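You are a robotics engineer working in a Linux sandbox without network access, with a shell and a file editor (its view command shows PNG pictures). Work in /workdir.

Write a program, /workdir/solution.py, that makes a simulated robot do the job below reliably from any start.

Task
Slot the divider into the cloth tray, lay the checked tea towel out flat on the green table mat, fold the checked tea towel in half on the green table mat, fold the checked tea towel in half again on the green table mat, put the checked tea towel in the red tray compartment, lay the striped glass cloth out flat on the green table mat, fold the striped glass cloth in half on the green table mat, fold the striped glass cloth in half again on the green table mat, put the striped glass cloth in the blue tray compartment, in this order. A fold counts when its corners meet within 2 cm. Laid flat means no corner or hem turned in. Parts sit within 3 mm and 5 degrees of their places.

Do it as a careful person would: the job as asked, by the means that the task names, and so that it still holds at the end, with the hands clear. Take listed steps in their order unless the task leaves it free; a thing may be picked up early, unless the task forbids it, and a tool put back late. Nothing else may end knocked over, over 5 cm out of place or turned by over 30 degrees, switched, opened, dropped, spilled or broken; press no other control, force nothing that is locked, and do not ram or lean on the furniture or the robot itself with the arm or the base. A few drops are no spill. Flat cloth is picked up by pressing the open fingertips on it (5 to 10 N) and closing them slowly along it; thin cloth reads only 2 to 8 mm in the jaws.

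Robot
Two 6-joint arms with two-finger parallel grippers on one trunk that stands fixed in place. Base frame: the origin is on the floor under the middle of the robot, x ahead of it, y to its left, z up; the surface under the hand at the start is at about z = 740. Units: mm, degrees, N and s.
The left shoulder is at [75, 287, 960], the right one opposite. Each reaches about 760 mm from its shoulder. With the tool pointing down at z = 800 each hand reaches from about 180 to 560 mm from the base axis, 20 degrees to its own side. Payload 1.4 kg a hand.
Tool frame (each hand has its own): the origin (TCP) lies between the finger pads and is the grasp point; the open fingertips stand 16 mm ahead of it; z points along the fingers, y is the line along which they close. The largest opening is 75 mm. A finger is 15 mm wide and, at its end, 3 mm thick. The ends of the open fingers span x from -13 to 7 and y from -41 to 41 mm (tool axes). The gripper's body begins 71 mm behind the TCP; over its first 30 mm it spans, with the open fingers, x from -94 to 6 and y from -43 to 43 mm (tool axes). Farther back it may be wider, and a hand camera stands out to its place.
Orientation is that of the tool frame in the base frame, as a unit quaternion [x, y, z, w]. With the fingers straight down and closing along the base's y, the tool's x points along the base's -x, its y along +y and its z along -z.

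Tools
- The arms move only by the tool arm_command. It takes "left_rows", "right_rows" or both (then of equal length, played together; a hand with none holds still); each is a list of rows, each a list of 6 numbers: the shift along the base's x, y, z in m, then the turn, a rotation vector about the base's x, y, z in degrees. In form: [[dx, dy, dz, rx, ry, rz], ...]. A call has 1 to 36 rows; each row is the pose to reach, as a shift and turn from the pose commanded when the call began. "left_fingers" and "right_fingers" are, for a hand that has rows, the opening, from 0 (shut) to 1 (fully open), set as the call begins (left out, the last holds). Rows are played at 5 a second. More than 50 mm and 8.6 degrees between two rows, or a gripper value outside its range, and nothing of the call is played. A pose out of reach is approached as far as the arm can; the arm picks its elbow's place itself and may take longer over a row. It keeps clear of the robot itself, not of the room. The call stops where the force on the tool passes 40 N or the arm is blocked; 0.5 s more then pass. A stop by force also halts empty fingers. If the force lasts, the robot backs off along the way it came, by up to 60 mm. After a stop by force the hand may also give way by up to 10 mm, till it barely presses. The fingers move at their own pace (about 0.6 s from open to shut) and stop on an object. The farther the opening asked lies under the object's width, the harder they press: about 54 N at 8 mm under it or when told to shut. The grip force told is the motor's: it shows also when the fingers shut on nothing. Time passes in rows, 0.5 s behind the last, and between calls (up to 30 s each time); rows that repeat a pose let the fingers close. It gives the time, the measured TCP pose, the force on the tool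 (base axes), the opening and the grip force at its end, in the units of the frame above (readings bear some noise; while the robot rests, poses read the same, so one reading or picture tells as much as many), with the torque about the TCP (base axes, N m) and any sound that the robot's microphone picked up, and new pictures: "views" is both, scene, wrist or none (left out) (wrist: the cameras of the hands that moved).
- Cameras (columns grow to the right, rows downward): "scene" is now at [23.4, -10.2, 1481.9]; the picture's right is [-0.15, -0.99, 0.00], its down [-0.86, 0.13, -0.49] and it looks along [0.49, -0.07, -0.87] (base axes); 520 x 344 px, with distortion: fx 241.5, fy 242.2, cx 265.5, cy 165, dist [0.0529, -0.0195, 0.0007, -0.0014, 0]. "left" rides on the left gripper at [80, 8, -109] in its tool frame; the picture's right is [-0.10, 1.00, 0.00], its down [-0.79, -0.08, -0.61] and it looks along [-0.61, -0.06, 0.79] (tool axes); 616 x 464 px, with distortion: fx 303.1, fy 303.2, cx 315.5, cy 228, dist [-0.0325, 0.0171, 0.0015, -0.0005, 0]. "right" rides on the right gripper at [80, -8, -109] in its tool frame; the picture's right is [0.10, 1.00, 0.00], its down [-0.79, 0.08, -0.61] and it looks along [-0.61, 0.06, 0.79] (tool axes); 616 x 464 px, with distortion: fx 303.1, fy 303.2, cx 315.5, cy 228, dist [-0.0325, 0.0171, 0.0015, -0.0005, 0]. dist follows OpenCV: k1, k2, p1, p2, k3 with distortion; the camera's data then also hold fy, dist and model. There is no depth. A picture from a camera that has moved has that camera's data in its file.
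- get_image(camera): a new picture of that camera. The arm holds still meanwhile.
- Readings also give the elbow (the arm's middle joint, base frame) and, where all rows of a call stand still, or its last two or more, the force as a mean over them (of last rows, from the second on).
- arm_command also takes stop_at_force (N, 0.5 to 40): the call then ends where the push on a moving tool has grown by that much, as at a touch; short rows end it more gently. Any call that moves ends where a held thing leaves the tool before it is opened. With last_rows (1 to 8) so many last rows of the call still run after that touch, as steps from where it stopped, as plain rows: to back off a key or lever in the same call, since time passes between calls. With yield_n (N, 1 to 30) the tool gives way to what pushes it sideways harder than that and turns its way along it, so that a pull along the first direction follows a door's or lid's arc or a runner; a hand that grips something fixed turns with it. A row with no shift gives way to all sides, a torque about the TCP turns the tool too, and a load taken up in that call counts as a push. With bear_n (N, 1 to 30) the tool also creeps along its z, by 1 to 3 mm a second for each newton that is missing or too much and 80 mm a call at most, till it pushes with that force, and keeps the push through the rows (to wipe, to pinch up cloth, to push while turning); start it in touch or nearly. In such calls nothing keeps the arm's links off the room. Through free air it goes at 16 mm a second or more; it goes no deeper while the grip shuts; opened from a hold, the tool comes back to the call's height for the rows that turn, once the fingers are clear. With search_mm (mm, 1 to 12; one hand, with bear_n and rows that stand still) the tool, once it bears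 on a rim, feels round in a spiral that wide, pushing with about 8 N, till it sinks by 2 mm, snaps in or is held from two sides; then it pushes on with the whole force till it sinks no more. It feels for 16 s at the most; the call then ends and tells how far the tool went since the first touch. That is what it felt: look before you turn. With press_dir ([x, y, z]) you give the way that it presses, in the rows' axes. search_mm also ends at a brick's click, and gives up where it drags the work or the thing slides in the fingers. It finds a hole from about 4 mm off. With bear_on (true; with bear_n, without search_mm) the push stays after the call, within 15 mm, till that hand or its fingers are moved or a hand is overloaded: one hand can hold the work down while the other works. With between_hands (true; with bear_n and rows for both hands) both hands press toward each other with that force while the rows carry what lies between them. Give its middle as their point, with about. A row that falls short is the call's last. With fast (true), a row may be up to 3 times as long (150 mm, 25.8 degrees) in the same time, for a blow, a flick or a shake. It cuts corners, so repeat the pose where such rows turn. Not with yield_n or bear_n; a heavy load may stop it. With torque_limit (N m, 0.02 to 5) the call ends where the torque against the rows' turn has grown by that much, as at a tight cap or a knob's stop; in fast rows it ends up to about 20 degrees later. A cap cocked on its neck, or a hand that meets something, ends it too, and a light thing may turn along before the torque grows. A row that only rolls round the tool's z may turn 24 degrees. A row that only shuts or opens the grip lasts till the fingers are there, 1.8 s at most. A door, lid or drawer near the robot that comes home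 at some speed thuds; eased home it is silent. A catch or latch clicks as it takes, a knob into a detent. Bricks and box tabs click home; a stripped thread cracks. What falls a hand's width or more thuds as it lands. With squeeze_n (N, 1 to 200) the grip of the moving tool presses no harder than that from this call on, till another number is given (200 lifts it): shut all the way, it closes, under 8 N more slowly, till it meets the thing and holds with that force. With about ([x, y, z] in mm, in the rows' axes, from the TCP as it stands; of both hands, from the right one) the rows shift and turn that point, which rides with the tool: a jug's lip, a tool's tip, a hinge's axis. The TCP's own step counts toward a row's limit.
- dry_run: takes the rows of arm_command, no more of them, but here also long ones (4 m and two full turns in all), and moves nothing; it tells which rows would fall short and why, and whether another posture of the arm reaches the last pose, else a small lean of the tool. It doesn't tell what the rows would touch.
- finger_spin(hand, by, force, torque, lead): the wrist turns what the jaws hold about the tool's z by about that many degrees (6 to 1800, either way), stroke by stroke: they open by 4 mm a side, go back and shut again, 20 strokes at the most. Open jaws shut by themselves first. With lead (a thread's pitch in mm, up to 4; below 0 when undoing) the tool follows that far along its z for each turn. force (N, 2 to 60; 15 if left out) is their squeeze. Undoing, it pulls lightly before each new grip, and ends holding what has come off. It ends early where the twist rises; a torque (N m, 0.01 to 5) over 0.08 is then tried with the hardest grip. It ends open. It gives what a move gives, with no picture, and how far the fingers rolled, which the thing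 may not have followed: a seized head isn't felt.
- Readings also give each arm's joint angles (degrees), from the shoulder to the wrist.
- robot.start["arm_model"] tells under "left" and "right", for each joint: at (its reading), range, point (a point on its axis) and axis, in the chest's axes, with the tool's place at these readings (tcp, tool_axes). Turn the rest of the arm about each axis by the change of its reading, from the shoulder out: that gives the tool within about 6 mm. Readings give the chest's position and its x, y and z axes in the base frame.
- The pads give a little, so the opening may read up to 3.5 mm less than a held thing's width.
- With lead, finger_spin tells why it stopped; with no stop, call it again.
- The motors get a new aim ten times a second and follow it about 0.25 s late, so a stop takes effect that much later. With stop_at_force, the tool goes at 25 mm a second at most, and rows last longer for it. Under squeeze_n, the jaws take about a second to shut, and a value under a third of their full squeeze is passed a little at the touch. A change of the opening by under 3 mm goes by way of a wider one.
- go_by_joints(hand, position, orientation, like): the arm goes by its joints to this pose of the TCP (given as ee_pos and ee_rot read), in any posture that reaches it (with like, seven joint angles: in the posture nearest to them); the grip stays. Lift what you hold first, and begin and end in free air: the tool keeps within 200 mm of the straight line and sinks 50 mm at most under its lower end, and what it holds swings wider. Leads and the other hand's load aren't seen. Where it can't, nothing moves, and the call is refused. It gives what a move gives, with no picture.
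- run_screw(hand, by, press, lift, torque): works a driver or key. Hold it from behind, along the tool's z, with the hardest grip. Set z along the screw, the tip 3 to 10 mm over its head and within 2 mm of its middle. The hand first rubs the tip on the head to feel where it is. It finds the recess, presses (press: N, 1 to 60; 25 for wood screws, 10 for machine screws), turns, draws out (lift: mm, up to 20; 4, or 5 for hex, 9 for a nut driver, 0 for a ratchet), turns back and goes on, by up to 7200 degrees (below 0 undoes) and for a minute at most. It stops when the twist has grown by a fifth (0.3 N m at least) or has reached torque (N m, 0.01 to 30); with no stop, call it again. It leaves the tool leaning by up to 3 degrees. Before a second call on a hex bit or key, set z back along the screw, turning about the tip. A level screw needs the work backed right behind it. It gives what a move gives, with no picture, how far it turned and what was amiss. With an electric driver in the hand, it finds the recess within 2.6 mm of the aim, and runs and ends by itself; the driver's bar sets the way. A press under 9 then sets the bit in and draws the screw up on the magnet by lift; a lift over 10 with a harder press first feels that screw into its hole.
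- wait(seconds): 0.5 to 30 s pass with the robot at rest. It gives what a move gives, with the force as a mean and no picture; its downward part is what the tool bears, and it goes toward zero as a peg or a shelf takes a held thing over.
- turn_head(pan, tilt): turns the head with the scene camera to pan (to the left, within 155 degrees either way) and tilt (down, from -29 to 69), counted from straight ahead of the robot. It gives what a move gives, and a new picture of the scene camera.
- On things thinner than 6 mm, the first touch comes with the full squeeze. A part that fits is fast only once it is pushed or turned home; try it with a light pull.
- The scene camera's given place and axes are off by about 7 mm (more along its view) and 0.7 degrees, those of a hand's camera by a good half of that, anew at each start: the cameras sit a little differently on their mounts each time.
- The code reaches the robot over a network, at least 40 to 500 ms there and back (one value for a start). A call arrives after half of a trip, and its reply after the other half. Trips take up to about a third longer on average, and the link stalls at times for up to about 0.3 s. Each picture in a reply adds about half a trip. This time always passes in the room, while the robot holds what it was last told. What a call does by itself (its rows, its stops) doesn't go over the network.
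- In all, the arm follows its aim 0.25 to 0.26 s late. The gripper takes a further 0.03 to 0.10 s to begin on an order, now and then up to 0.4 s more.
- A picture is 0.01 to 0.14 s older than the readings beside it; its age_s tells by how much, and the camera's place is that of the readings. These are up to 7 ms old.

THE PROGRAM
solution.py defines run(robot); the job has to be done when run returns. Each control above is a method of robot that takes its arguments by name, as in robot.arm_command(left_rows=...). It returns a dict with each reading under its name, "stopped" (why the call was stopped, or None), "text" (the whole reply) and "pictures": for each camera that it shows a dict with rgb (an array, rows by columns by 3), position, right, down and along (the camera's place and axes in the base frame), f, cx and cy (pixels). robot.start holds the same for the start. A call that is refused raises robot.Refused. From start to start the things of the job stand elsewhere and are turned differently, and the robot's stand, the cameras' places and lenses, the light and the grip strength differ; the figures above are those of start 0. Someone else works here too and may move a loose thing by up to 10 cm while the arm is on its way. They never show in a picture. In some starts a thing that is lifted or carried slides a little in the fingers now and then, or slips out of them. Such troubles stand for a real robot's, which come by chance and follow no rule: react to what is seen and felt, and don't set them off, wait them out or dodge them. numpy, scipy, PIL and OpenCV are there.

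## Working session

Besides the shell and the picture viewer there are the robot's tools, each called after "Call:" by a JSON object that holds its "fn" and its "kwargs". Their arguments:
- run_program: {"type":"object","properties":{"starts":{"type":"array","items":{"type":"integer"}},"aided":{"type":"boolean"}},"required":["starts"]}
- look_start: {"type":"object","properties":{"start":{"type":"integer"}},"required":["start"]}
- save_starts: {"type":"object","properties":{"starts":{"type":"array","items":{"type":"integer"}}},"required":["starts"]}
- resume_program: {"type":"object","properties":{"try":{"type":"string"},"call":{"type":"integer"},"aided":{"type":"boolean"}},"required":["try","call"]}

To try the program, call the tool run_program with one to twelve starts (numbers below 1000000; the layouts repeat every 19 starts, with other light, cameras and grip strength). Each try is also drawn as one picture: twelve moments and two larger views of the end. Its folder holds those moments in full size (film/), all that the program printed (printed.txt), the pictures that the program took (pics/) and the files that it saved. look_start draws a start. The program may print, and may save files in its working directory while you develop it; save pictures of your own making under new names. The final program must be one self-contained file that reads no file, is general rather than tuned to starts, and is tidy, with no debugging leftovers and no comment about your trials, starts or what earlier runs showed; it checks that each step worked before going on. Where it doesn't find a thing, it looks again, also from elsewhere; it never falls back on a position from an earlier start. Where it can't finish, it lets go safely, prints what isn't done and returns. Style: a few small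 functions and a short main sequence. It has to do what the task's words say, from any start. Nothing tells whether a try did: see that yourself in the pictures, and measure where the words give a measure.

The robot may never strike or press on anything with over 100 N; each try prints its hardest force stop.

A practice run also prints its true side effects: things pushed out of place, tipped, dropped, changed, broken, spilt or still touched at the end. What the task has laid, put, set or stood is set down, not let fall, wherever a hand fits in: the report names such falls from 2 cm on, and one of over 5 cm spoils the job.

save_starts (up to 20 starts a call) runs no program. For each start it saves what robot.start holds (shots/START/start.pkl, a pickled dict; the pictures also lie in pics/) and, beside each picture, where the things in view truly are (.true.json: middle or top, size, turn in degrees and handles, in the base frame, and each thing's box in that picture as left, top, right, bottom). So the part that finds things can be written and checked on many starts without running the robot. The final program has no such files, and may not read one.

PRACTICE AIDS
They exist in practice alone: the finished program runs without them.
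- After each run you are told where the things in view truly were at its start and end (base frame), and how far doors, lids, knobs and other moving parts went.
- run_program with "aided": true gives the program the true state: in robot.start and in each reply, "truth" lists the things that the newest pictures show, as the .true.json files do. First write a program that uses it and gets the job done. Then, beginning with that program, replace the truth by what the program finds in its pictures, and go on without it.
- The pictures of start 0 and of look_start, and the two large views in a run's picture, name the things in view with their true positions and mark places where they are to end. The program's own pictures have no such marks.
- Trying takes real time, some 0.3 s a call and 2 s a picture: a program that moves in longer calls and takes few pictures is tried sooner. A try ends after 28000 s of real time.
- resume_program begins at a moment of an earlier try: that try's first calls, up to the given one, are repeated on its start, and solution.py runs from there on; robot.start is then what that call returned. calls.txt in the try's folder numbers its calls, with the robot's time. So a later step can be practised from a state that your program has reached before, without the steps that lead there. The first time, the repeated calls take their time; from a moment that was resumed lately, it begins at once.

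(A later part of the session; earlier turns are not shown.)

```bash
cd /workdir; cat dev/p5_job.py dev/p3_cloth.py dev/build.py dev/dbg.py
```

```text
# ---------------------------------------------------------------- the job

def see(rig, colour, wide=False):
    """The outline of the cloth of that colour, with the hands out of the way."""
    def finder(view):
        plan = Plan(view)
        mask = cloth_mask(plan, rig.mat, colour)
        DBG.top(view, "top", res=1.6, box=(250, 740, -290, 330))  #DBG
        return None if mask is None else Shape(plan, mask, rig.mat)

    rig.park(wide=wide)
    return search(rig, finder, colour + " cloth", rig.left)


def let_go(rig):
    """Sets down on the mat what the fingers hold, and opens them."""
    tips = {arm: arm.aim[0] + arm.aim[1] @ TIP for arm in rig.arms if 0.45 < arm.width < 15}
    if tips and max(place[2] for place in tips.values()) > MAT_Z + 15:
        middle = np.mean(list(tips.values()), 0)
        shift = np.clip(middle[:2], rig.mat_centre - [60, 60], rig.mat_centre + [-20, 60]) - middle[:2]
        rig.play({arm: [tip(place[:2] + shift / 2, max(place[2] - MAT_Z, 90), facing(0, 12)), tip(place[:2] + shift, 12, facing(0, 24))]
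                  for arm, place in tips.items()}, speed=120, hold=1)
    rig.grip(dict.fromkeys(rig.arms, 40))


def attempt(rig, step, *arguments):
    done = succeeds(step, rig, *arguments)
    if not done:
        let_go(rig)
    return done


def lay_flat(rig, colour, size):
    """Works on the cloth till it lies flat by the mat's near edge; gives its outline."""
    goal = rectangle(rig.mat_centre + ((size[0] - MAT_SIZE[0]) / 2 + 30) * towards(rig.mat_yaw), rig.mat_yaw, size)
    pairs, faults = [FAR, NEAR], []
    for step in range(20):
        shape = see(rig, colour, wide=step == 0)
        corners, short = shape.fit(size)
        placed = np.linalg.norm(corners - goal, axis=1).max() < 20 and within(rig.mat, corners, 4).all()
        fault = max(short.max(), (np.tile(size[::-1], 2) - sides_of(shape.corners)).max())
        DBG.say("flat?", colour, f"on {shape.on_mat:.2f} area {shape.area / np.prod(size):.2f}", short.max(1), sides_of(shape.corners), (corners - goal).mean(0), yaw_of(corners), placed)  #DBG
        if placed and fault < 9 + len(faults):
            return shape
        if shape.on_mat < 0.5:
            attempt(rig, fetch, shape.corners, goal + [0.18 * (goal.mean(0) - shape.middle)[0], size[1] / 3 - 90], size[1] > 300)
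        elif len(faults) < 2 or len(faults) < 6 and (fault < 20 or fault < faults[-2] - 10):
            faults.append(fault)
            attempt(rig, smooth, shape.corners, corners if placed else goal)
        else:
            attempt(rig, hang, shape.corners, goal, pairs[0])
            pairs, faults = pairs[::-1], []
    raise Trouble("it would not lie flat")


def fold_twice(rig, colour, size):
    """Lays the cloth flat and folds it twice; gives its outline."""
    shape = lay_flat(rig, colour, size)
    DBG.mark(rig, "flat" + colour)  #DBG
    for fold, share in ((fold_sideways, (1, 0.5)), (fold_crossways, (0.5, 1))):
        if not attempt(rig, fold, shape, size):
            raise Trouble("a fold failed")
        shape, size = see(rig, colour), np.multiply(size, share)
        DBG.folded(rig, colour, shape, size, share)  #DBG
    return shape


def put_away(rig, colour, shape, free):
    """Brings the folded cloth level with its compartment and draws it in."""
    rig.park(wide=True)
    tray = search(rig, lambda view: spot_tray(view, rig.mat_yaw, free), "tray", rig.right)
    place, yaw = (tray[0] + tray[1][:, 0] * FLOOR_AT[colour])[:2], heading(tray[1][:, 0])
    for opening, least in ((56, 2.6), (64, 2.6), (64, 0.5)):
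        if abs((shape.middle - place) @ towards(yaw)) > 25 or (shape.middle - place) @ towards(yaw + 90) < 270:
            attempt(rig, slide, shape.corners, place + 300 * towards(yaw + 90), yaw)
            shape = see(rig, colour)
        if attempt(rig, draw_in, shape, place, yaw, opening, least):
            break
        shape = see(rig, colour)
    else:
        raise Trouble("it is not in its compartment")
    DBG.over(rig, place, "put")  #DBG


def run(robot):
    robot = DBG.wrap(robot)  #DBG
    rig, left_to_do = Rig(robot), ["the divider", "the checked tea towel", "the striped glass cloth"]
    try:
        rig.park(wide=True)
        find_mat(rig)
        for arm in rig.arms:
            calibrate(rig, arm)
            rig.park(wide=True)
        DBG.mark(rig, "cal")  #DBG
        slot_divider(rig)
        left_to_do.pop(0)
        for size, free in (((300, 400), ("red", "blue")), ((280, 280), ("blue",))):
            put_away(rig, free[0], fold_twice(rig, free[0], size), free)
            left_to_do.pop(0)
    except Trouble as trouble:
        let_go(rig)
        print(f"Not done: {', '.join(left_to_do)} ({trouble}).")
        DBG.say("TROUBLE", trouble)  #DBG
    rig.park(wide=True)
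# ---------------------------------------------------------------- seeing cloth

def closed(mask, radius):
    return ndi.distance_transform_edt(ndi.distance_transform_edt(~mask) <= radius) > radius


def cloth_mask(plan, mat, colour):
    """The cloth of that colour: on the mat all that is not green, beside it what its pattern spans."""
    beside_tray = (plan.places - mat[0]) @ unit(mat[1] - mat[0]) > -30
    own = blobs(dyed(plan.rgb, colour) & beside_tray, 60 / plan.step ** 2)
    other = blobs(dyed(plan.rgb, "blue" if colour == "red" else "red") & beside_tray, 60 / plan.step ** 2)
    mask = closed(own, 24 / plan.step) | within(mat, plan.places, 4) & ~is_green(plan.rgb) & plan.seen
    if other.any():
        mask &= ndi.distance_transform_edt(~own) < ndi.distance_transform_edt(~other)
    labels, count = ndi.label(ndi.binary_opening(mask, iterations=2))
    votes = np.bincount(labels[own], minlength=count + 2)[1:]
    return ndi.binary_fill_holes(labels == 1 + votes.argmax()) if votes.max() * plan.step ** 2 > 1500 else None


def four_corners(border):
    """The widest quadrangle within a border, anticlockwise, with blurred corners sharpened."""
    hull = cv2.convexHull(border.astype(np.float32))[:, 0].astype(float)
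    cross = hull[:, None, 0] * hull[:, 1] - hull[:, None, 1] * hull[:, 0]
    areas = cross[:, :, None] + cross[None] + cross.T[:, None]
    i, j = np.unravel_index(np.ptp(areas, axis=2).argmax(), cross.shape)
    corners = hull[[i, areas[i, j].argmin(), j, areas[i, j].argmax()]]
    sharp = corners.copy()
    for k, corner in enumerate(corners):
        distances, lines = np.linalg.norm(border - corner, axis=1), []
        sides = [unit(corners[(k + turn_by) % 4] - corner) for turn_by in (-1, 1)]
        for side, other in (sides, sides[::-1]):
            run = border[(distances > 10) & (distances < 45) & ((border - corner) @ (side - other) > 0)]
            if len(run) > 5:
                normal = np.linalg.svd(run - run.mean(0))[2][1]
                lines.append(np.r_[normal, normal @ run.mean(0)])
        if len(lines) == 2:
            meeting = np.linalg.lstsq(np.array(lines)[:, :2], np.array(lines)[:, 2], rcond=None)[0]
            if np.linalg.norm(meeting - corner) < 8:
                sharp[k] = meeting
    return sharp


def matched(corners, goal):
    """The corners in the order of the goal's."""
    return max((np.roll(corners, k, 0) for k in range(4)), key=lambda c: ((c - c.mean(0)) * (goal - goal.mean(0))).sum())


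def yaw_of(corners):
    return heading(corners[0] + corners[1] - corners[2] - corners[3] - left_of(corners[1] + corners[2] - corners[0] - corners[3]))


def sides_of(corners):
    """Lengths of the far, left, near and right sides."""
    return np.linalg.norm(np.roll(corners, -1, 0) - corners, axis=1)


class Shape:
    """A cloth's outline on the table; its corners run anticlockwise from the far right one."""

    def __init__(self, plan, mask, mat):
        self.border, self.area = plan.border(mask), mask.sum() * plan.step ** 2
        self.middle, self.on_mat = plan.places[mask].mean(0), within(mat, plan.places[mask]).mean()
        self.corners = matched(four_corners(self.border), mat)

    def depths(self, points):
        """How far the points lie inside the outline."""
        return np.array([cv2.pointPolygonTest(self.border.astype(np.float32), tuple(map(float, p)), True) for p in points])

    def fit(self, size):
        """The rectangle of that size that hugs the outline best, and by how much each side falls short of it."""
        def outside(pose):
            local = (self.border[::3] - pose[:2]) @ np.array([towards(pose[2]), towards(pose[2] + 90)]).T
            return (np.abs(local) - np.divide(size, 2)).max(1)

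        pose = least_squares(lambda x: np.where((d := outside(x)) > 0, d, -3 * np.log1p(np.abs(d) / 3)),
                             np.r_[self.corners.mean(0), yaw_of(self.corners)], diff_step=None, x_scale=[1, 1, 0.3]).x
        corners = rectangle(pose, pose[2], size)
        return corners, np.array([-self.depths(np.linspace(corners[k], corners[(k + 1) % 4], 25)) for k in range(4)])

    def span(self, a, b):
        """Where the line through two points leaves the cloth."""
        along = unit(b - a)
        reach = ((self.border - a) @ along)[np.abs((self.border - a) @ left_of(along)) < 10]
        return a + along * (reach.min() + 2), a + along * (reach.max() - 2)
import sys,glob,re
parts=sorted(glob.glob('/workdir/dev/p[0-9]_*.py'))
if sys.argv[1]=='final':
    s='\n\n'.join(open(p).read() for p in parts)
    s=''.join(l for l in s.splitlines(True) if '#DBG' not in l)
    open('/workdir/solution.py','w').write(s)
else:
    s='\n\n'.join(open(p).read() for p in parts)
    s="import sys; sys.path.insert(0,'/workdir/dev')\nfrom dbg import DBG\n"+s
    open('/workdir/dev/full.py','w').write(s)
    if sys.argv[1]!='lib':
        if sys.argv[1]!='dev': s+='\n\n'+open(sys.argv[1]).read()
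        open('/workdir/solution.py','w').write(s)
import pickle, sys, os, time, cv2, numpy as np
np.set_printoptions(precision=1,suppress=True,linewidth=200)
class Proxy:
    def __init__(s,robot,d): s._r=robot; s._d=d; s.start=robot.start; s.Refused=robot.Refused
    def __getattr__(s,n):
        f=getattr(s._r,n)
        def g(**k):
            s._d.n+=1
            r=f(**k)
            if 't' in r: s._d.t=r['t']
            if r.get('truth'): s._d.truth.update({t['name']:t for t in r['truth']})
            return r
        return g
class Dbg:
    def __init__(s): s.n=0; s.t=0; s.truth={}; s.f=None; s.t0=time.time(); s.k=0
    def wrap(s,robot):
        s.f=open('log.txt','w'); s.truth.update({t['name']:t for t in robot.start.get('truth',[])}); return Proxy(robot,s)
    def say(s,*a):
        print(f'[{s.n} {s.t:.0f}s]',*[np.round(x,2) if isinstance(x,float) else x for x in a],file=s.f or sys.stdout,flush=True)
    def keep(s,name,o):
        if s.f: pickle.dump(o,open(f'k_{name}.pkl','wb'))
    def img(s,name,rgb):
        if s.f: cv2.imwrite(f'x_{s.n:03d}_{name}.png',np.ascontiguousarray(rgb[...,::-1]))
        else: s.last=rgb
    def moved(s,rig,arms,reply):
        k=2
        while sys._getframe(k).f_code.co_name in('move','carry','go','<lambda>'): k+=1
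        who=sys._getframe(k).f_code.co_name
        if who in('grip','park','jump'): who=sys._getframe(k+1).f_code.co_name+'.'+who
        s.say('  .',who,*[f"|{a.side[0]} {a.pose[0]} e{a.pose[0]-a.aim[0]} Fz{a.force[2]:.0f} w{a.width} t{np.degrees(a.pose[1][2,1]):.1f}" for a in arms],reply['stopped'] or '')
        extra=[l for l in reply['text'].split('\n') if not l.startswith(('left_','right_','chest','head','t:','stops so')) and 'joints allow' not in l]
        if extra: s.say('    !',extra)
    def view(s,rig,name,view):
        if not s.f: return
        pickle.dump(dict(view.__dict__,truth=dict(s.truth),mat=rig.mat),open(f'v_{s.n:03d}_{name}.pkl','wb')); s.img(name,view.rgb)
        c=[f"{n[:7]} {np.array(t['corners']).astype(int).tolist()} top {t['top_z']}" for n,t in s.truth.items() if 'corners' in t and n[:7] in getattr(s,'watch','checked striped')]
        if c: s.say('  pic',name,*c)
    def gaps(s,dye):
        t=s.truth.get({'red':'checked tea towel','blue':'striped glass cloth'}[dye])
        if not t: return ''
        c=np.array(t['corners'])[:,:2]; d=np.linalg.norm(c[:,None]-c,axis=2)
        pr=min((((0,1),(2,3)),((0,3),(1,2))),key=lambda p:d[p[0]]+d[p[1]])
        return f"TRUE pairs {[(c[a]-c[b]).astype(int).tolist() for a,b in pr]} all {d.max():.0f} top {t['top_z']} c {c.astype(int).tolist()}"
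    def box(s,view,rays,corners):
        im=np.ascontiguousarray(view.rgb.copy())
        for i in range(8):
            for j in (1,2,4):
                if not i&j: cv2.polylines(im,[np.round(view.pixels(np.linspace(corners[i],corners[i+j],12))*16).astype(np.int32)],False,(0,255,255),1,cv2.LINE_8,4)
        for u,v in view.pixels(view.place+100*rays@view.axes.T).round().astype(int): im[v%im.shape[0],u%im.shape[1]]=(255,0,255)
        s.img('box',im)
    def mark(s,rig,name,**more):
        rig.take(rig.robot.wait(seconds=.5))
        st=dict(arms=[dict(a.__dict__) for a in rig.arms],rig={k:v for k,v in rig.__dict__.items() if k not in('robot','arms','left','right')},n=s.n,more=more,t=s.t)
        pickle.dump(st,open(f'm_{name}.pkl','wb')); s.say('MARK',name,'call',s.n,f'real {time.time()-s.t0:.0f}')
    def resume(s,robot,G,run,name):
        st=pickle.load(open(f'/workdir/runs/{run}/m_{name}.pkl','rb'))
        rig=G['Rig'].__new__(G['Rig']); rig.robot=s.wrap(robot); rig.__dict__.update(st['rig']); s.n=st['n']; s.t=st['t']
        s.say('resume',robot.start.get('t'),st['t'],robot.start.get('left_ee_pos'),st['arms'][0]['reading'][0],robot.start.get('right_ee_pos'),st['arms'][1]['reading'][0])
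        rig.arms=tuple(G['Arm'].__new__(G['Arm']) for _ in range(2))
        for a,d in zip(rig.arms,st['arms']): a.push=0.; a.adrift=False; a.__dict__.update(d)
        rig.left,rig.right=rig.arms; s.more=st['more']
        return rig
DBG=Dbg()
def topview(view,z=741,res=1.5,box=(250,880,-300,450)):
    X,Y=np.meshgrid(np.arange(box[1],box[0],-res),np.arange(box[3],box[2],-res),indexing='ij')
    uv=view.pixels(np.c_[X.ravel(),Y.ravel(),np.full(X.size,z)]).reshape(*X.shape,2).astype(np.float32)
    im=cv2.remap(view.rgb,uv[...,0],uv[...,1],cv2.INTER_CUBIC)
    for x in range(300,box[1],100):
        for y in range(-600,box[3],100):
            u,v=int((box[3]-y)/res),int((box[1]-x)/res); cv2.drawMarker(im,(u,v),(0,0,0),0,5)
    return im
Dbg.top=lambda s,view,name='top',**k: s.img(name,topview(view,**k))
Dbg.shot=lambda s,rig,arm=None: rig.look(arm)
def variant(n,tag):
    for k in range(1000):
        try: os.close(os.open(f'/workdir/dev/lock/{tag}_{k}',os.O_CREAT|os.O_EXCL)); return k%n
        except FileExistsError: pass
Dbg.variant=lambda s,n,tag: variant(n,tag)
Dbg.hook=lambda s,*a: None

def wtops(s,rig,name,c,rx=190,ry=150,res=1.):
    ims=[]
    for a in rig.arms:
        v=rig.look(a); im=topview(v,z=743,res=res,box=(int(c[0])-rx,int(c[0])+rx,int(c[1])-ry,int(c[1])+ry))
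        for b in rig.arms:
            p=b.pose[0]+b.pose[1]@np.array([7,0,16.]); cv2.drawMarker(im,(int((int(c[1])+ry-p[1])/res),int((int(c[0])+rx-p[0])/res)),(255,255,0),1,9)
        ims.append(im)
    s.img(name,np.hstack(ims))
Dbg.wtops=wtops
Dbg.o=[1,1,0,0]; Dbg.yaw1=-10
```

```bash
cd /workdir; cat dev/exp.py; cat dev/e38.py; cat dev/e30.py
```

```text
SIZES={'red':(300,400),'blue':(280,280)}
def cu_pose(arm,xy,d,lo=-20):
    for lean in range(lo,60,4):
        ax=facing(arm.bearing(xy),lean); cam=ax@arm.mount[1]
        place=at(xy,MAT_Z)-cam@unit([0,-0.26,1])*d-ax@arm.mount[0]
        if arm.reaches(place,ax): break
    return place,ax
def over(rig,xy,name,arm=None,r=135,d=340,res=1.):
    arm=arm or rig.right
    rig.play({arm:[raised(arm.aim,40),cu_pose(arm,xy,d)]},hold=2,fingers={arm:75},speed=240)
    rx,ry=np.broadcast_to(r,2)
    DBG.top(rig.look(arm),name,res=res,z=745,box=(int(xy[0])-rx,int(xy[0])+rx,int(xy[1])-ry,int(xy[1])+ry))
def begin(robot):
    rig=Rig(DBG.wrap(robot)); DBG.watch=''
    rig.park(wide=True); find_mat(rig)
    for a in rig.arms: calibrate(rig,a); rig.park(wide=True)
    DBG.mark(rig,'cal'); return rig
def guarded(f):
    def g(robot):
        try: f(robot)
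        except Exception:
            import traceback; DBG.say('CRASH',traceback.format_exc()[-900:])
    return g
def crop(rig,name,box=(170,50,380,230)):
    v=rig.look(); DBG.img(name,cv2.resize(v.rgb[box[1]:box[3],box[0]:box[2]],None,fx=1.6,fy=1.6,interpolation=cv2.INTER_CUBIC))
def report(name,shape,size):
    c,short=shape.fit(size); out=(np.abs((shape.border-c.mean(0))@np.array([towards(yaw_of(c)),towards(yaw_of(c)+90)]).T)-np.divide(size,2)).max(0)
    DBG.say('FOLD',name,f'area {shape.area/np.prod(size):.2f}',short.max(1),'out',out,sides_of(shape.corners),c.mean(0),yaw_of(c)); return c
def put(rig,q,tray,colour,mode,o=48,outside=8):
    R=rig.right; c=(tray[0]+tray[1][:,0]*FLOOR_AT[colour])[:2]; yaw=heading(tray[1][:,0]); y0=yaw_of(q)
    s=sides_of(q); size=(s[1]+s[3])/2,(s[0]+s[2])/2; G=rectangle(c,yaw,size)
    w={'A':[.5,0,0,.5],'E':[.5,0,0,.5],'C':[.5,0,0,.5],'B':[0,0,.5,.5],'D':[0,0,0,1]}[mode]
    e=np.dot(w,q); out=unit(e-q.mean(0)); inner=o-outside+(14 if mode=='D' else 0)
    a=e-out*(inner-o/2); g=np.dot(w,G); lay=unit(g-c); L=2*np.linalg.norm(g-c)-inner
    if mode=='C': lay=-lay; g=2*c-g
    b=g-lay*(inner-5); hy=heading(out)+90
    lean=next(l for l in range(0,48,3) if R.reaches(*tip(b,10,facing(hy+yaw-y0,l))[:2]) or l==45) if mode!='B' else 0
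    ax=stance(R,a,hy,lean); bx=turn([0,0,yaw-y0])@ax
    DBG.say('PUT',mode,a,b,lean,L)
    pinch(rig,{R:(a,turn(5*np.r_[left_of(out),0])@ax)},o,least=2.5)
    if mode=='A':
        rig.move({R:[tip(a,20,ax),tip(a+45*out+[(b-a)[0]*.4,0],85,ax),tip(b-130*lay,85,bx),tip(b-30*lay,60,bx),tip(b,30,bx),tip(b,14,bx)]},speed=90,hold=1)
    else:
        rig.move({R:[tip(a,20,ax),tip(a-out*L*.6,L*.8,ax),tip(a-out*L*.7,L+85,ax)]},speed=100)
        rig.move({R:[tip(b-lay*(L-5),L+85,bx),tip(b-lay*(L-5),L+25,bx)]},speed=120,hold=3); crop(rig,'hang'+mode,(250,40,460,220))
        rig.move({R:[tip(b-lay*(L-10),L,bx),tip(b-lay*L*.25,L*.28+5,bx),tip(b-5*lay,20,bx),tip(b,13,bx)]},speed=80,hold=1)
    rig.grip({R:22}); rig.move({R:[(R.aim[0]+at(20*lay,2),R.aim[1]),(R.aim[0]+at(22*lay,60),R.aim[1])]},speed=60)
    over(rig,c,'put'+mode)
def both(rig,name):
    DBG.img(name,np.hstack([rig.look(a).rgb[0:400,130:500] for a in rig.arms]))
def tilted(axes,lay,a): return turn(a*np.r_[left_of(lay),0])@axes
def corner_cu(rig,xy,name):
    L=rig.left; rig.play({L:[raised(L.aim,40),cu_pose(L,xy,200,10)]},hold=2,fingers={L:75},speed=240)
    DBG.top(rig.look(L),name,res=.45,z=744,box=(int(xy[0])-60,int(xy[0])+60,int(xy[1])-60,int(xy[1])+60))
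def again(robot,run):
    rig=DBG.resume(robot,globals(),run,'cal'); DBG.watch=''; DBG.n=500; rig.take(robot.start)
    for a in rig.arms: a.told,a.aim,a.push,a.adrift=a.reading,a.pose,0.,True
    rig.park(); return rig
def off(rig,arms,lay,mode=0):
    base={a:a.aim for a in arms}
    def go(steps,**k): rig.move({a:[(p+at(d*lay,z),ax) for d,z in steps] for a,(p,ax) in base.items()},**k)
    go([(6,0)],speed=30,hold=1,fingers=dict.fromkeys(arms,18)); go([(36,22)],speed=60); go([(42,60)],speed=100,fingers=dict.fromkeys(arms,45))
def wtops(rig,name,c,rx=190,ry=150,res=1.):
    import dbg; ims=[]
    for a in rig.arms:
        v=rig.look(a); im=dbg.topview(v,z=743,res=res,box=(int(c[0])-rx,int(c[0])+rx,int(c[1])-ry,int(c[1])+ry))
        for b in rig.arms:
            p=b.pose[0]+b.pose[1]@TIP; cv2.drawMarker(im,(int((int(c[1])+ry-p[1])/res),int((int(c[0])+rx-p[0])/res)),(255,255,0),1,9)
        ims.append(im)
    DBG.img(name,np.hstack(ims))
def all3(rig,name):
    ims=[rig.look(a).rgb for a in rig.arms]; v=rig.look(); h=cv2.resize(v.rgb[30:250,130:380],None,fx=464/220,fy=464/220,interpolation=cv2.INTER_CUBIC)
    DBG.img(name,np.hstack(ims+[h[:464]]))
def folded(rig,colour,shape,size,share):
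    n='half' if share[0]==1 else 'quarter'
    q=report(n,shape,size)
    if n=='half': over(rig,q.mean(0)-[25,0],'half',rig.left,(195,135),450,1.3)
    else: over(rig,q.mean(0),'quarter'); rig.park(); corner_cu(rig,q[1],'corner')
    rig.park(); DBG.mark(rig,n+colour)
DBG.folded=folded; DBG.over=over; DBG.both=both; DBG.all3=all3; DBG.watch=''
def back(robot):
    import glob,pickle
    def cost(f):
        st=pickle.load(open(f,'rb'))
        return abs(st['t']*.984-robot.start['t'])/3+sum(np.abs(a['reading'][0]-robot.start[a['side']+'_ee_pos']).sum() for a in st['arms'])
    f=min(glob.glob('/workdir/runs/04[7-9]*/m_*.pkl')+glob.glob('/workdir/runs/0[5-9]*/m_*.pkl')+glob.glob('/workdir/runs/1*/m_*.pkl'),key=cost)
    run,name=f.split('/')[-2],f.split('/')[-1][2:-4]
    rig=DBG.resume(robot,globals(),run,name); DBG.say('FROM',run,name,cost(f)); print(run,name); DBG.watch=''; return rig,name
def edge(rig,shape,opening=48,outside=8,T=4.2,prog=False,push=7,share=.5,pics=True,name=''):
    arm=rig.right; c=shape.corners; out=towards(yaw_of(c)-90)
    mid=share*c[3]+(1-share)*c[0]; e=shape.span(mid-50*out,mid)[1]+2*out
    base=stance(arm,e-[0,0],yaw_of(c),9)
    def ax(w): return turn(np.degrees(np.arcsin(min(.42,T/(w if prog else opening))))*at(left_of(out),0))@base
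    inner=opening-outside; ims=[]; zs=[]
    def pic():
        if pics: ims.append(rig.look(arm).rgb[60:260,175:455])
    def note(): p,a=arm.pose; t=[(p+a@(TIP+[0,s*arm.width/2,0])) for s in (1,-1)]; zs.append(f'{arm.width:.0f}:{t[0][2]-741:.1f}/{t[1][2]-741:.1f}@{(e-t[0][:2])@out:.0f}')
    touch(rig,{arm:(e-(inner-opening/2)*out,ax(opening))},opening,push); note(); pic()
    ws=np.linspace(opening,8,round((opening-8)/8)+1)[1:]
    for k,w in enumerate(ws):
        rig.play({arm:[tip(e-(inner+4-w/2)*out,2,ax(w),push)]},hold=1,fingers={arm:w},squeeze_n=200); note()
        if k==len(ws)//2: pic()
    rig.grip({arm:0},squeeze=50); pic(); w=arm.width
    start=e-(inner-2)*out
    rig.move({arm:[tip(start,20,ax(8)),tip(start+10*out,70,base)]},speed=90,hold=1); pic()
    if pics: DBG.img('edge'+name,np.hstack(ims+[cv2.resize(dbg.topview(rig.look(),res=1.3,box=(int(e[0])-130,int(e[0])+130,int(e[1])-60,int(e[1])+240)),(230,200))]))
    DBG.say('EDGE',name,*zs,w,arm.width)
    return start,out,base
def edge_back(rig,start,out,base):
    arm=rig.right
    rig.move({arm:[tip(start+22*out,30,base),tip(start+30*out,8,base)]},speed=80,hold=1); sweep_off(rig,[arm],out)
import dbg

def tent(rig):
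    ims=[rig.look(a).rgb[30:270,175:455] for a in rig.arms]; DBG.img('tent',np.hstack(ims+[dbg.topview(rig.look(),res=1.5,box=(300,660,-220,100))]))
    DBG.say('TENT',[a.pose[0]+a.pose[1]@TIP for a in rig.arms],[a.width for a in rig.arms])
DBG.tent=tent; DBG.crop=crop
def edges(rig,spots,opening=52,outside=12,T=1.8,push=7,name='',pics=True,lag=4,cap=10,step=8):
    # spots {arm:(edge,out,axes)}
    inner=opening-outside; ims={a:[] for a in spots}; zs={a:[] for a in spots}
    def ax(a,w): e,out,base=spots[a]; return turn(min(cap,np.degrees(T/w))*at(left_of(out),0))@base
    def pic():
        if pics:
            for a in spots: ims[a].append(rig.look(a).rgb[70:260,215:415])
    def note():
        for arm,(e,out,_) in spots.items():
            p,a=arm.pose; t=sorted([(p+a@(TIP+[0,s*arm.width/2,0])) for s in (1,-1)],key=lambda q:q[:2]@out); zs[arm].append(f'{arm.width:.0f}:{t[0][2]-741:.1f}/{t[1][2]-741:.1f}@{(e-t[0][:2])@out:.0f}')
    touch(rig,{a:(e-(inner-opening/2)*out,ax(a,opening)) for a,(e,out,_) in spots.items()},opening,push); note(); pic()
    ws=np.arange(opening-step,9,-step)
    for k,w in enumerate(ws):
        rig.play({a:[tip(e-(inner+lag-w/2)*out,2,ax(a,w),push)] for a,(e,out,_) in spots.items()},hold=1,fingers=dict.fromkeys(spots,w),squeeze_n=200); note()
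        if k==len(ws)//2: pic()
    rig.grip(dict.fromkeys(spots,0),squeeze=50); pic(); note()
    held={a:(e-(inner-4)*out,base) for a,(e,out,base) in spots.items()}
    rig.move({a:[tip(xy,15,b),tip(xy-8*spots[a][1],45,b)] for a,(xy,b) in held.items()},speed=90,hold=1); pic()
    if pics: DBG.img('edge'+name,np.hstack([i for a in spots for i in ims[a]]))
    for a in spots: DBG.say('EDGE',name,a.side,*zs[a],a.width)
    return held
def near_spots(rig,shape,size,inset=22,lean=None):
    c=shape.corners; a=towards(yaw_of(c)); spots={}; ends={}
    l,r=shape.span(c[2]+30*a,c[3]+30*a); fl,fr=shape.span(c[1]-30*a,c[0]-30*a)
    for arm,n,f in zip(rig.arms,(l,r),(fl,fr)):
        n,f=[p-arm.sign*inset*left_of(a) for p in (n,f)]; e0,e1=shape.span(n,f)
        spots[arm]=(e0-2*a,-a,stance(arm,e0+15*a,heading(a)-arm.sign*90,lean or (24 if size[1]>180 else 38))); ends[arm]=e1+2*a
    return spots,ends,a
def flip(rig,spots,ends,held,a,short=0):
    def path(arm,steps):
        xy,b=held[arm]; depth=np.linalg.norm(xy-spots[arm][0]); goal=ends[arm]-(depth+short)*a; r=np.linalg.norm(goal-xy)/2
        return [tip(xy+(goal-xy)*s,h0+h*r,b) for s,h,h0 in steps]
    rig.move({arm:path(arm,[(.2,.55,0),(.5,.88,0),(.8,.5,0),(.97,0,20),(1,0,9)]) for arm in held},speed=90,hold=1)
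    both(rig,'landed')
    sweep_off(rig,held,a)
def side_cu(rig,xy,name):
    L=rig.left; ax=facing(-62,24); cam=ax@L.mount[1]
    place=at(xy,MAT_Z)-cam@unit([0,-0.42,1])*170-ax@L.mount[0]; place[2]=max(place[2],790)
    rig.play({L:[raised(L.aim,40),(place+[0,0,40],ax),(place,ax)]},hold=2,fingers={L:75},speed=240)
    v=rig.look(L); u,w=v.pixels(at(xy,745))[0].astype(int); u=np.clip(u,130,480); w=np.clip(w,70,390); DBG.img(name,cv2.resize(v.rgb[w-70:w+70,u-130:u+130],None,fx=2,fy=2,interpolation=cv2.INTER_CUBIC))
def side(arm,e,th,psi=0,yaw=0): return facing(yaw-arm.sign*(90-psi),90-e)@turn([0,0,-arm.sign*(th-90)])
def dry(rig,paths):
    call={}
    for arm,path in paths.items():
        call[arm.side+'_rows']=[np.r_[(p-arm.told[0])/1000,turn_vector(a@arm.told[1].T)].tolist() for p,a in [arm.command(*q[:2]) for q in path]]
    return rig.robot.dry_run(**call)['text']
def pull(rig,corners,goal,depth=60):
    arm=rig.right
    start,end=[c[2:].mean(0)+depth*towards(yaw_of(c)) for c in (corners,goal)]
    touch(rig,{arm:(start,facing(yaw_of(corners)))},70,4)
    rig.move({arm:[tip(end+5*unit(end-start),2,facing(yaw_of(goal)),4)]},speed=60,hold=1)
    rig.move({arm:[raised(arm.pose,50)]},speed=100)
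def fresh(rig,robot):
    for a in rig.arms: a.read(robot.start); a.told,a.aim,a.push,a.adrift=a.reading,a.pose,0.,True
from scipy.spatial import cKDTree
import copy
def tracked(before,after,mat):
    seen,tree=after.border[within(mat,after.border,8)][::2],cKDTree(before.border)
    a,b=before.corners[:2].mean(0),after.corners[:2].mean(0)
    def carried(x,p): return b+x[:2]+(p-a)@turn([0,0,x[2]])[:2,:2].T
    def miss(x): return tree.query(a+(seen-b-x[:2])@turn([0,0,x[2]])[:2,:2])[0]
    from scipy.optimize import minimize
    f=minimize(lambda x: np.sqrt(miss(x)**2+4).mean(),[0,0,0],method='Nelder-Mead',options=dict(initial_simplex=np.vstack([np.zeros(3),np.diag([4,4,2])]),xatol=.1,fatol=.01))
    s=copy.copy(before); s.border,s.corners,s.middle=[carried(f.x,p) for p in (before.border,before.corners,before.middle)]
    DBG.say('TRACK',f.x,f.fun,s.corners[2:].ravel())
    return s
def table_edge(rig):
    arm=rig.right; near=rig.mat[2:].mean(0); ahead=towards(rig.mat_yaw)
    rig.move({arm:[(at(near+50*ahead-130*left_of(ahead),860),facing(rig.mat_yaw+90,0))]},hold=2,fingers={arm:75})
    v=rig.look(arm); backs=np.arange(3,80,.5)
    out=[]
    for y in np.arange(-200,-90,10):
        px=v.pixels(np.c_[near-backs[:,None]*ahead+y*left_of(ahead),np.full(len(backs),TABLE_Z)])
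        g=ndi.map_coordinates(v.rgb[...,2].astype(float),px.T[::-1],order=1); out.append(backs[np.argmax(g<.8*np.median(g[:12]))])
    DBG.say('TEDGE',out); return np.median(out)
def scoop(rig,shape,size,inset=20,tilt=14,opening=48,depth=11,name='',pics=True,lean=None,path=None):
    c=shape.corners; a=towards(yaw_of(c)); spots={}
    l,r=shape.span(c[2]+30*a,c[3]+30*a); fl,fr=shape.span(c[1]-30*a,c[0]-30*a)
    for arm,n,f in zip(rig.arms,(l,r),(fl,fr)):
        n,f=[p-arm.sign*inset*left_of(a) for p in (n,f)]; e0,e1=shape.span(n,f)
        spots[arm]=(e0-2*a,e1+2*a,facing(heading(a)-arm.sign*90,lean or (24 if size[1]>180 else 38)))
    def pose(arm,ahead,z,w,t):
        e,_,b=spots[arm]; ax=turn(-t*at(left_of(a),0))@b
        return tip(e+(ahead+w/2*np.cos(np.radians(t)))*a,z+w/2*np.sin(np.radians(t)),ax)
    ims={x:[] for x in spots}
    def pic():
        for x in spots:
            if pics: ims[x].append(rig.look(x).rgb[50:260,215:415])
            p,ax=x.pose; t=min([(p+ax@(TIP+[0,s*x.width/2,0])) for s in (1,-1)],key=lambda q:q[:2]@a); DBG.say('SC',x.side[0],(t[:2]-spots[x][0])@a,(t[:2]-spots[x][0])@left_of(a),t[2]-741,x.width)
    rig.move({x:[(pose(x,40,70,opening,0)[0]+[0,x.sign*20,0],pose(x,0,0,0,0)[1]),pose(x,-6,20,opening,tilt)] for x in spots},fingers=dict.fromkeys(spots,opening),squeeze_n=200)
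    rig.move({x:[pose(x,-6,-depth,opening,tilt)] for x in spots},speed=50,hold=2); pic()
    for k,(ahead,z,w,t) in enumerate(path or ((2,-depth+1,42,tilt),(7,-3,32,tilt),(13,2,22,tilt*.7),(20,5,12,tilt*.4))):
        rig.move({x:[pose(x,ahead,z,w,t)] for x in spots},hold=1,fingers=dict.fromkeys(spots,w)); pic()
    rig.move({x:[pose(x,24,6,3,0)] for x in spots},hold=2,fingers=dict.fromkeys(spots,0),squeeze_n=50); pic()
    rig.move({x:[pose(x,45,55,3,0)] for x in spots},speed=80,hold=1); pic()
    if pics: DBG.img('scoop'+name,np.vstack([np.hstack(ims[x]) for x in spots]))
    return spots,a
def flip2(rig,spots,a,cell=25,endtilt=0):
    def path(arm,steps):
        n,f,b=spots[arm]; xy=n+cell*a; goal=f-cell*a; r=np.linalg.norm(goal-xy)/2
        return [tip(xy+(goal-xy)*s,h0+h*r,turn(endtilt*s*at(left_of(a),0))@b) for s,h,h0 in steps]
    rig.move({arm:path(arm,[(.25,.75,0),(.5,.92,0),(.8,.6,0),(.97,0,25),(1,0,11)]) for arm in spots},speed=90,hold=1)
    both(rig,'landed')
    sweep_off(rig,spots,a)
def jaw(xy,h,ax,w=0):
    n=ax[:,1]*np.sign(ax[2,1]); return tip(xy,h,ax)[0]+n*w/2,ax
def spatula(rig,shape,gap,e=33,th=174,psi=-16,D=9,out=34,name='',pics=True):
    c=shape.corners; a=towards(yaw_of(c)); ahead=towards(rig.mat_yaw); spots={}
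    l,r=shape.span(c[2]+25*a,c[3]+25*a)
    for arm,p in zip(rig.arms,(l,r)):
        p=p+2*arm.sign*left_of(a); p=p-a*((p-rig.mat[2])@ahead+gap)
        spots[arm]=(p,side(arm,e,th,psi,heading(a)))
    ims={x:[] for x in spots}
    def go(*steps,**k):
        rig.move({x:[jaw(p+dx*a-x.sign*dy*left_of(a),z,ax,w) for dx,dy,z,w in steps] for x,(p,ax) in spots.items()},**k)
        for x in spots:
            if pics: ims[x].append(rig.look(x).rgb[40:280,185:445])
            p,ax=x.pose; t=p+ax@TIP-ax[:,1]*np.sign(ax[2,1])*x.width/2; DBG.say('SP',x.side[0],(t[:2]-spots[x][0])@a,-x.sign*(t[:2]-spots[x][0])@left_of(a),t[2]-741,x.width,x.force)
    go((30,-60,110,40),(-out,-12,30,40),fingers=dict.fromkeys(spots,40),squeeze_n=200,hold=1)
    go((-out,-12,-D,40),speed=50,hold=1)
    go((-out,15,-D,40),speed=40,hold=1)
    go((-out+2,20,3,40),speed=40,hold=1)
    go((-out+3,21,4,20),hold=1,fingers=dict.fromkeys(spots,20))
    go((-out+3,21,5,3),hold=3,fingers=dict.fromkeys(spots,0),squeeze_n=50)
    go((-out+20,21,60,3),speed=80,hold=1)
    if pics: DBG.img('spat'+name,np.vstack([np.hstack(ims[x]) for x in spots]))
    return spots,a
def slay(rig,colour,spots,a,size,e=33,psi=-16):
    Ln=size[0]; base={x:p+a*((rig.mat[2]-p)@towards(rig.mat_yaw)+55)-x.sign*21*left_of(a) for x,(p,_) in spots.items()}
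    def carry(*steps,**k):
        rig.move({x:[jaw(p+dx*a,z,side(x,e,th,psi,heading(a))) for dx,z,th in steps] for x,p in base.items()},**k); check_hold(base)
    carry((-40,.6*Ln,190),(-45,Ln+20,215),speed=120,hold=3); all3(rig,'hung')
    carry((0,Ln-25,215),(.3*Ln,.68*Ln,215),(.62*Ln,.38*Ln,215),speed=90,hold=1); all3(rig,'laid')
    v=rig.look(); plan=Plan(v); s=Shape(plan,cloth_mask(plan,rig.mat,colour),rig.mat); DBG.top(v,'top',res=1.,box=(280,700,-200,200))
    DBG.say('LAID',s.corners[2:].ravel(),[p for p in base.values()])
    for x,k in zip(rig.arms,NEAR): base[x]=s.corners[k]-x.sign*20*left_of(a)-6*a
    carry((.45*Ln,.42*Ln,200),(.18*Ln,.3*Ln,180),(8,30,180),(0,10,180),speed=90,hold=1); both(rig,'landed')
    rig.grip(dict.fromkeys(base,10))
    rig.move({x:[(x.aim[0]+at(x.sign*28*left_of(a),8),x.aim[1]),(x.aim[0]+at(x.sign*40*left_of(a),60),x.aim[1])] for x in base},speed=60)
def hflip(rig,shape,size,centre=32,opening=48,inset=20,short=50,tilt=20,name='',h=6,pics=True):
    spots,ends,a=near_spots(rig,shape,size,inset)
    held={x:(e+centre*a,b) for x,(e,_,b) in spots.items()}; ims={x:[] for x in held}
    def pic():
        if pics:
            for x in held: ims[x].append(rig.look(x).rgb[40:280,185:445])
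    touch(rig,held,opening,7); pic()
    rig.grip(dict.fromkeys(held,0),squeeze=6,rows=6); rig.grip(dict.fromkeys(held,0),squeeze=50); pic(); DBG.say('W',[x.width for x in held])
    def path(x,steps):
        xy,b=held[x]; goal=ends[x]-short*a; r=np.linalg.norm(goal-xy)/2
        return [tip(xy+(goal-xy)*s+d*a,h0+hh*r,turn(-tilt*s*at(left_of(a),0))@b) for s,hh,h0,d in steps]
    rig.move({x:path(x,[(0,0,20,0),(.15,.6,0,0)]) for x in held},speed=90,hold=1); pic()
    rig.move({x:path(x,[(.5,.92,0,0),(.8,.6,0,0),(.97,0,25,0),(1,0,h+4,0)]) for x in held},speed=90,hold=1); pic()
    rig.move({x:path(x,[(1,0,h+12,-16)]) for x in held},speed=60,hold=3,fingers=dict.fromkeys(held,44),squeeze_n=200); pic()
    rig.move({x:path(x,[(1,0,h+18,30)]) for x in held},speed=60,hold=1); pic()
    rig.move({x:path(x,[(1,0,h+22,65),(1,0,70,65)]) for x in held},speed=80,hold=1); pic()
    if pics: DBG.img('spat'+name,np.vstack([np.hstack(ims[x]) for x in held]))
def scoop2(rig,shape,gap,e=44,th=38,psi=0,w=62,D=28,name='',pics=True,arms=None,path=None):
    c=shape.corners; a=towards(yaw_of(c)); ahead=towards(rig.mat_yaw); spots={}
    l,r=shape.span(c[2]+25*a,c[3]+25*a)
    for arm,p in zip(rig.arms,(l,r)):
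        if arms and arm not in arms: continue
        p=p+2*arm.sign*left_of(a); p=p-a*((p-rig.mat[2])@ahead+gap)
        for t in range(th,75,4):
            ax=side(arm,e,t,psi,rig.mat_yaw); pose=jaw(p-4*ahead,-D,ax,w)
            if arm.reaches(*pose) and 'short' not in dry(rig,{arm:[raised(jaw(p+30*ahead,0,ax,w),100),jaw(p-6*ahead,0,ax,w),jaw(p-6*ahead+arm.sign*20*left_of(a),-D,ax,w)]}): break
        DBG.say('TH',arm.side,t); spots[arm]=(p,t)
    ims={x:[] for x in spots}
    def go(*steps,**k):
        rig.move({x:[jaw(p+dx*ahead-x.sign*dy*left_of(ahead),z,side(x,e,t+dt,psi,rig.mat_yaw),ww) for dx,dy,z,ww,dt in steps] for x,(p,t) in spots.items()},**k)
        for x in spots:
            if pics: ims[x].append(rig.look(x).rgb[50:270,195:435])
            p,ax=x.pose; t=p+ax@TIP-ax[:,1]*np.sign(ax[2,1])*x.width/2; DBG.say('SP',x.side[0],np.array([(t[:2]-spots[x][0])@a,-x.sign*(t[:2]-spots[x][0])@left_of(a),t[2]-741,x.width]),x.force)
    go((30,-60,100,w,10),(-4,-30,10,w,0),fingers=dict.fromkeys(spots,w),squeeze_n=200,hold=1)
    go((-4,-20,-D,w,0),(-4,0,-D,w,0),speed=50,hold=1)
    go((-4,10,-D*.55,w,0),speed=40,hold=1)
    go((-4,18,-2,w,0),speed=40,hold=1)
    go((4,20,5,30,10),hold=1,fingers=dict.fromkeys(spots,30))
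    go((10,20,7,3,25),hold=3,fingers=dict.fromkeys(spots,0),squeeze_n=50)
    go((30,20,60,3,35),speed=80,hold=1)
    if pics: DBG.img('spat'+name,np.vstack([np.hstack(ims[x]) for x in spots]))
    return spots,a
def flip3(rig,spots,a,shape,size,e=40,short=14,inset=20):
    c=shape.corners; fl,fr=shape.span(c[1]-30*a,c[0]-30*a); ends={}
    for x,f in zip(rig.arms,(fl,fr)):
        f=f+x.sign*(2-inset)*left_of(a); ends[x]=shape.span(f-100*a,f)[1]+(2-short)*a
    def path(x,steps):
        p=spots[x][0]-x.sign*inset*left_of(a); g=ends[x]; r=np.linalg.norm(g-p)/2
        return [jaw(p+(g-p)*s,h0+h*r,side(x,ee,t,0,heading(a))) for s,h,h0,t,ee in steps]
    rig.move({x:path(x,[(.25,.75,0,80,32),(.5,.92,0,100,25),(.8,.6,0,135,35),(.97,0,28,155,e),(1,0,12,165,e)]) for x in spots},speed=90,hold=1); check_hold(spots)
    both(rig,'landed')
    rig.grip(dict.fromkeys(spots,12))
    rig.move({x:[(x.aim[0]+at(x.sign*28*left_of(a),8),x.aim[1]),(x.aim[0]+at(x.sign*40*left_of(a),60),x.aim[1])] for x in spots},speed=60)
exec(open('/workdir/dev/exp.py').read())
@guarded
def run(robot):
    rig,name=back(robot); colour='red'; size=np.multiply(SIZES[colour],(1,.5)); fresh(rig,robot)
    gap=19.5; ahead=towards(rig.mat_yaw)
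    before=shape=see(rig,colour)
    goal=rectangle(rig.mat[2:].mean(0)+(size[0]/2-gap-17)*ahead+10*left_of(ahead),rig.mat_yaw,size)
    DBG.say('goal',goal[2:].ravel())
    for _ in range(2):
        pull(rig,shape.corners,goal,70); shape=tracked(before,see(rig,colour),rig.mat)
        if np.abs((shape.corners-goal)[2:]@ahead-3).max()<5: break
    rig.move({rig.right:[(at(goal[2:].mean(0)+[20,-130],930),facing(90,0))]},hold=2,fingers={rig.right:75}); DBG.top(rig.look(rig.right),'edgetop',res=.6,box=(230,330,-150,110)); rig.park()
    spots,a=scoop2(rig,shape,gap); flip3(rig,spots,a,shape,size)
    shape=see(rig,colour); q=report('quarter',shape,size*(.5,1)); over(rig,q.mean(0),'quarter'); rig.park(); corner_cu(rig,q[1],'corner')
exec(open('/workdir/dev/exp.py').read())
_run=run
@guarded
def run(robot):
    V=DBG.variant(12,'u'); DBG.yaw1=(-10,-15)[V%2]; DBG.o=[1,1,2,2]
    w=DBG.wrap
    def wrap(r): p=w(r); DBG.say('VARIANT',V); DBG.say('TAG',DBG.yaw1); return p
    DBG.wrap=wrap; _run(robot)
```

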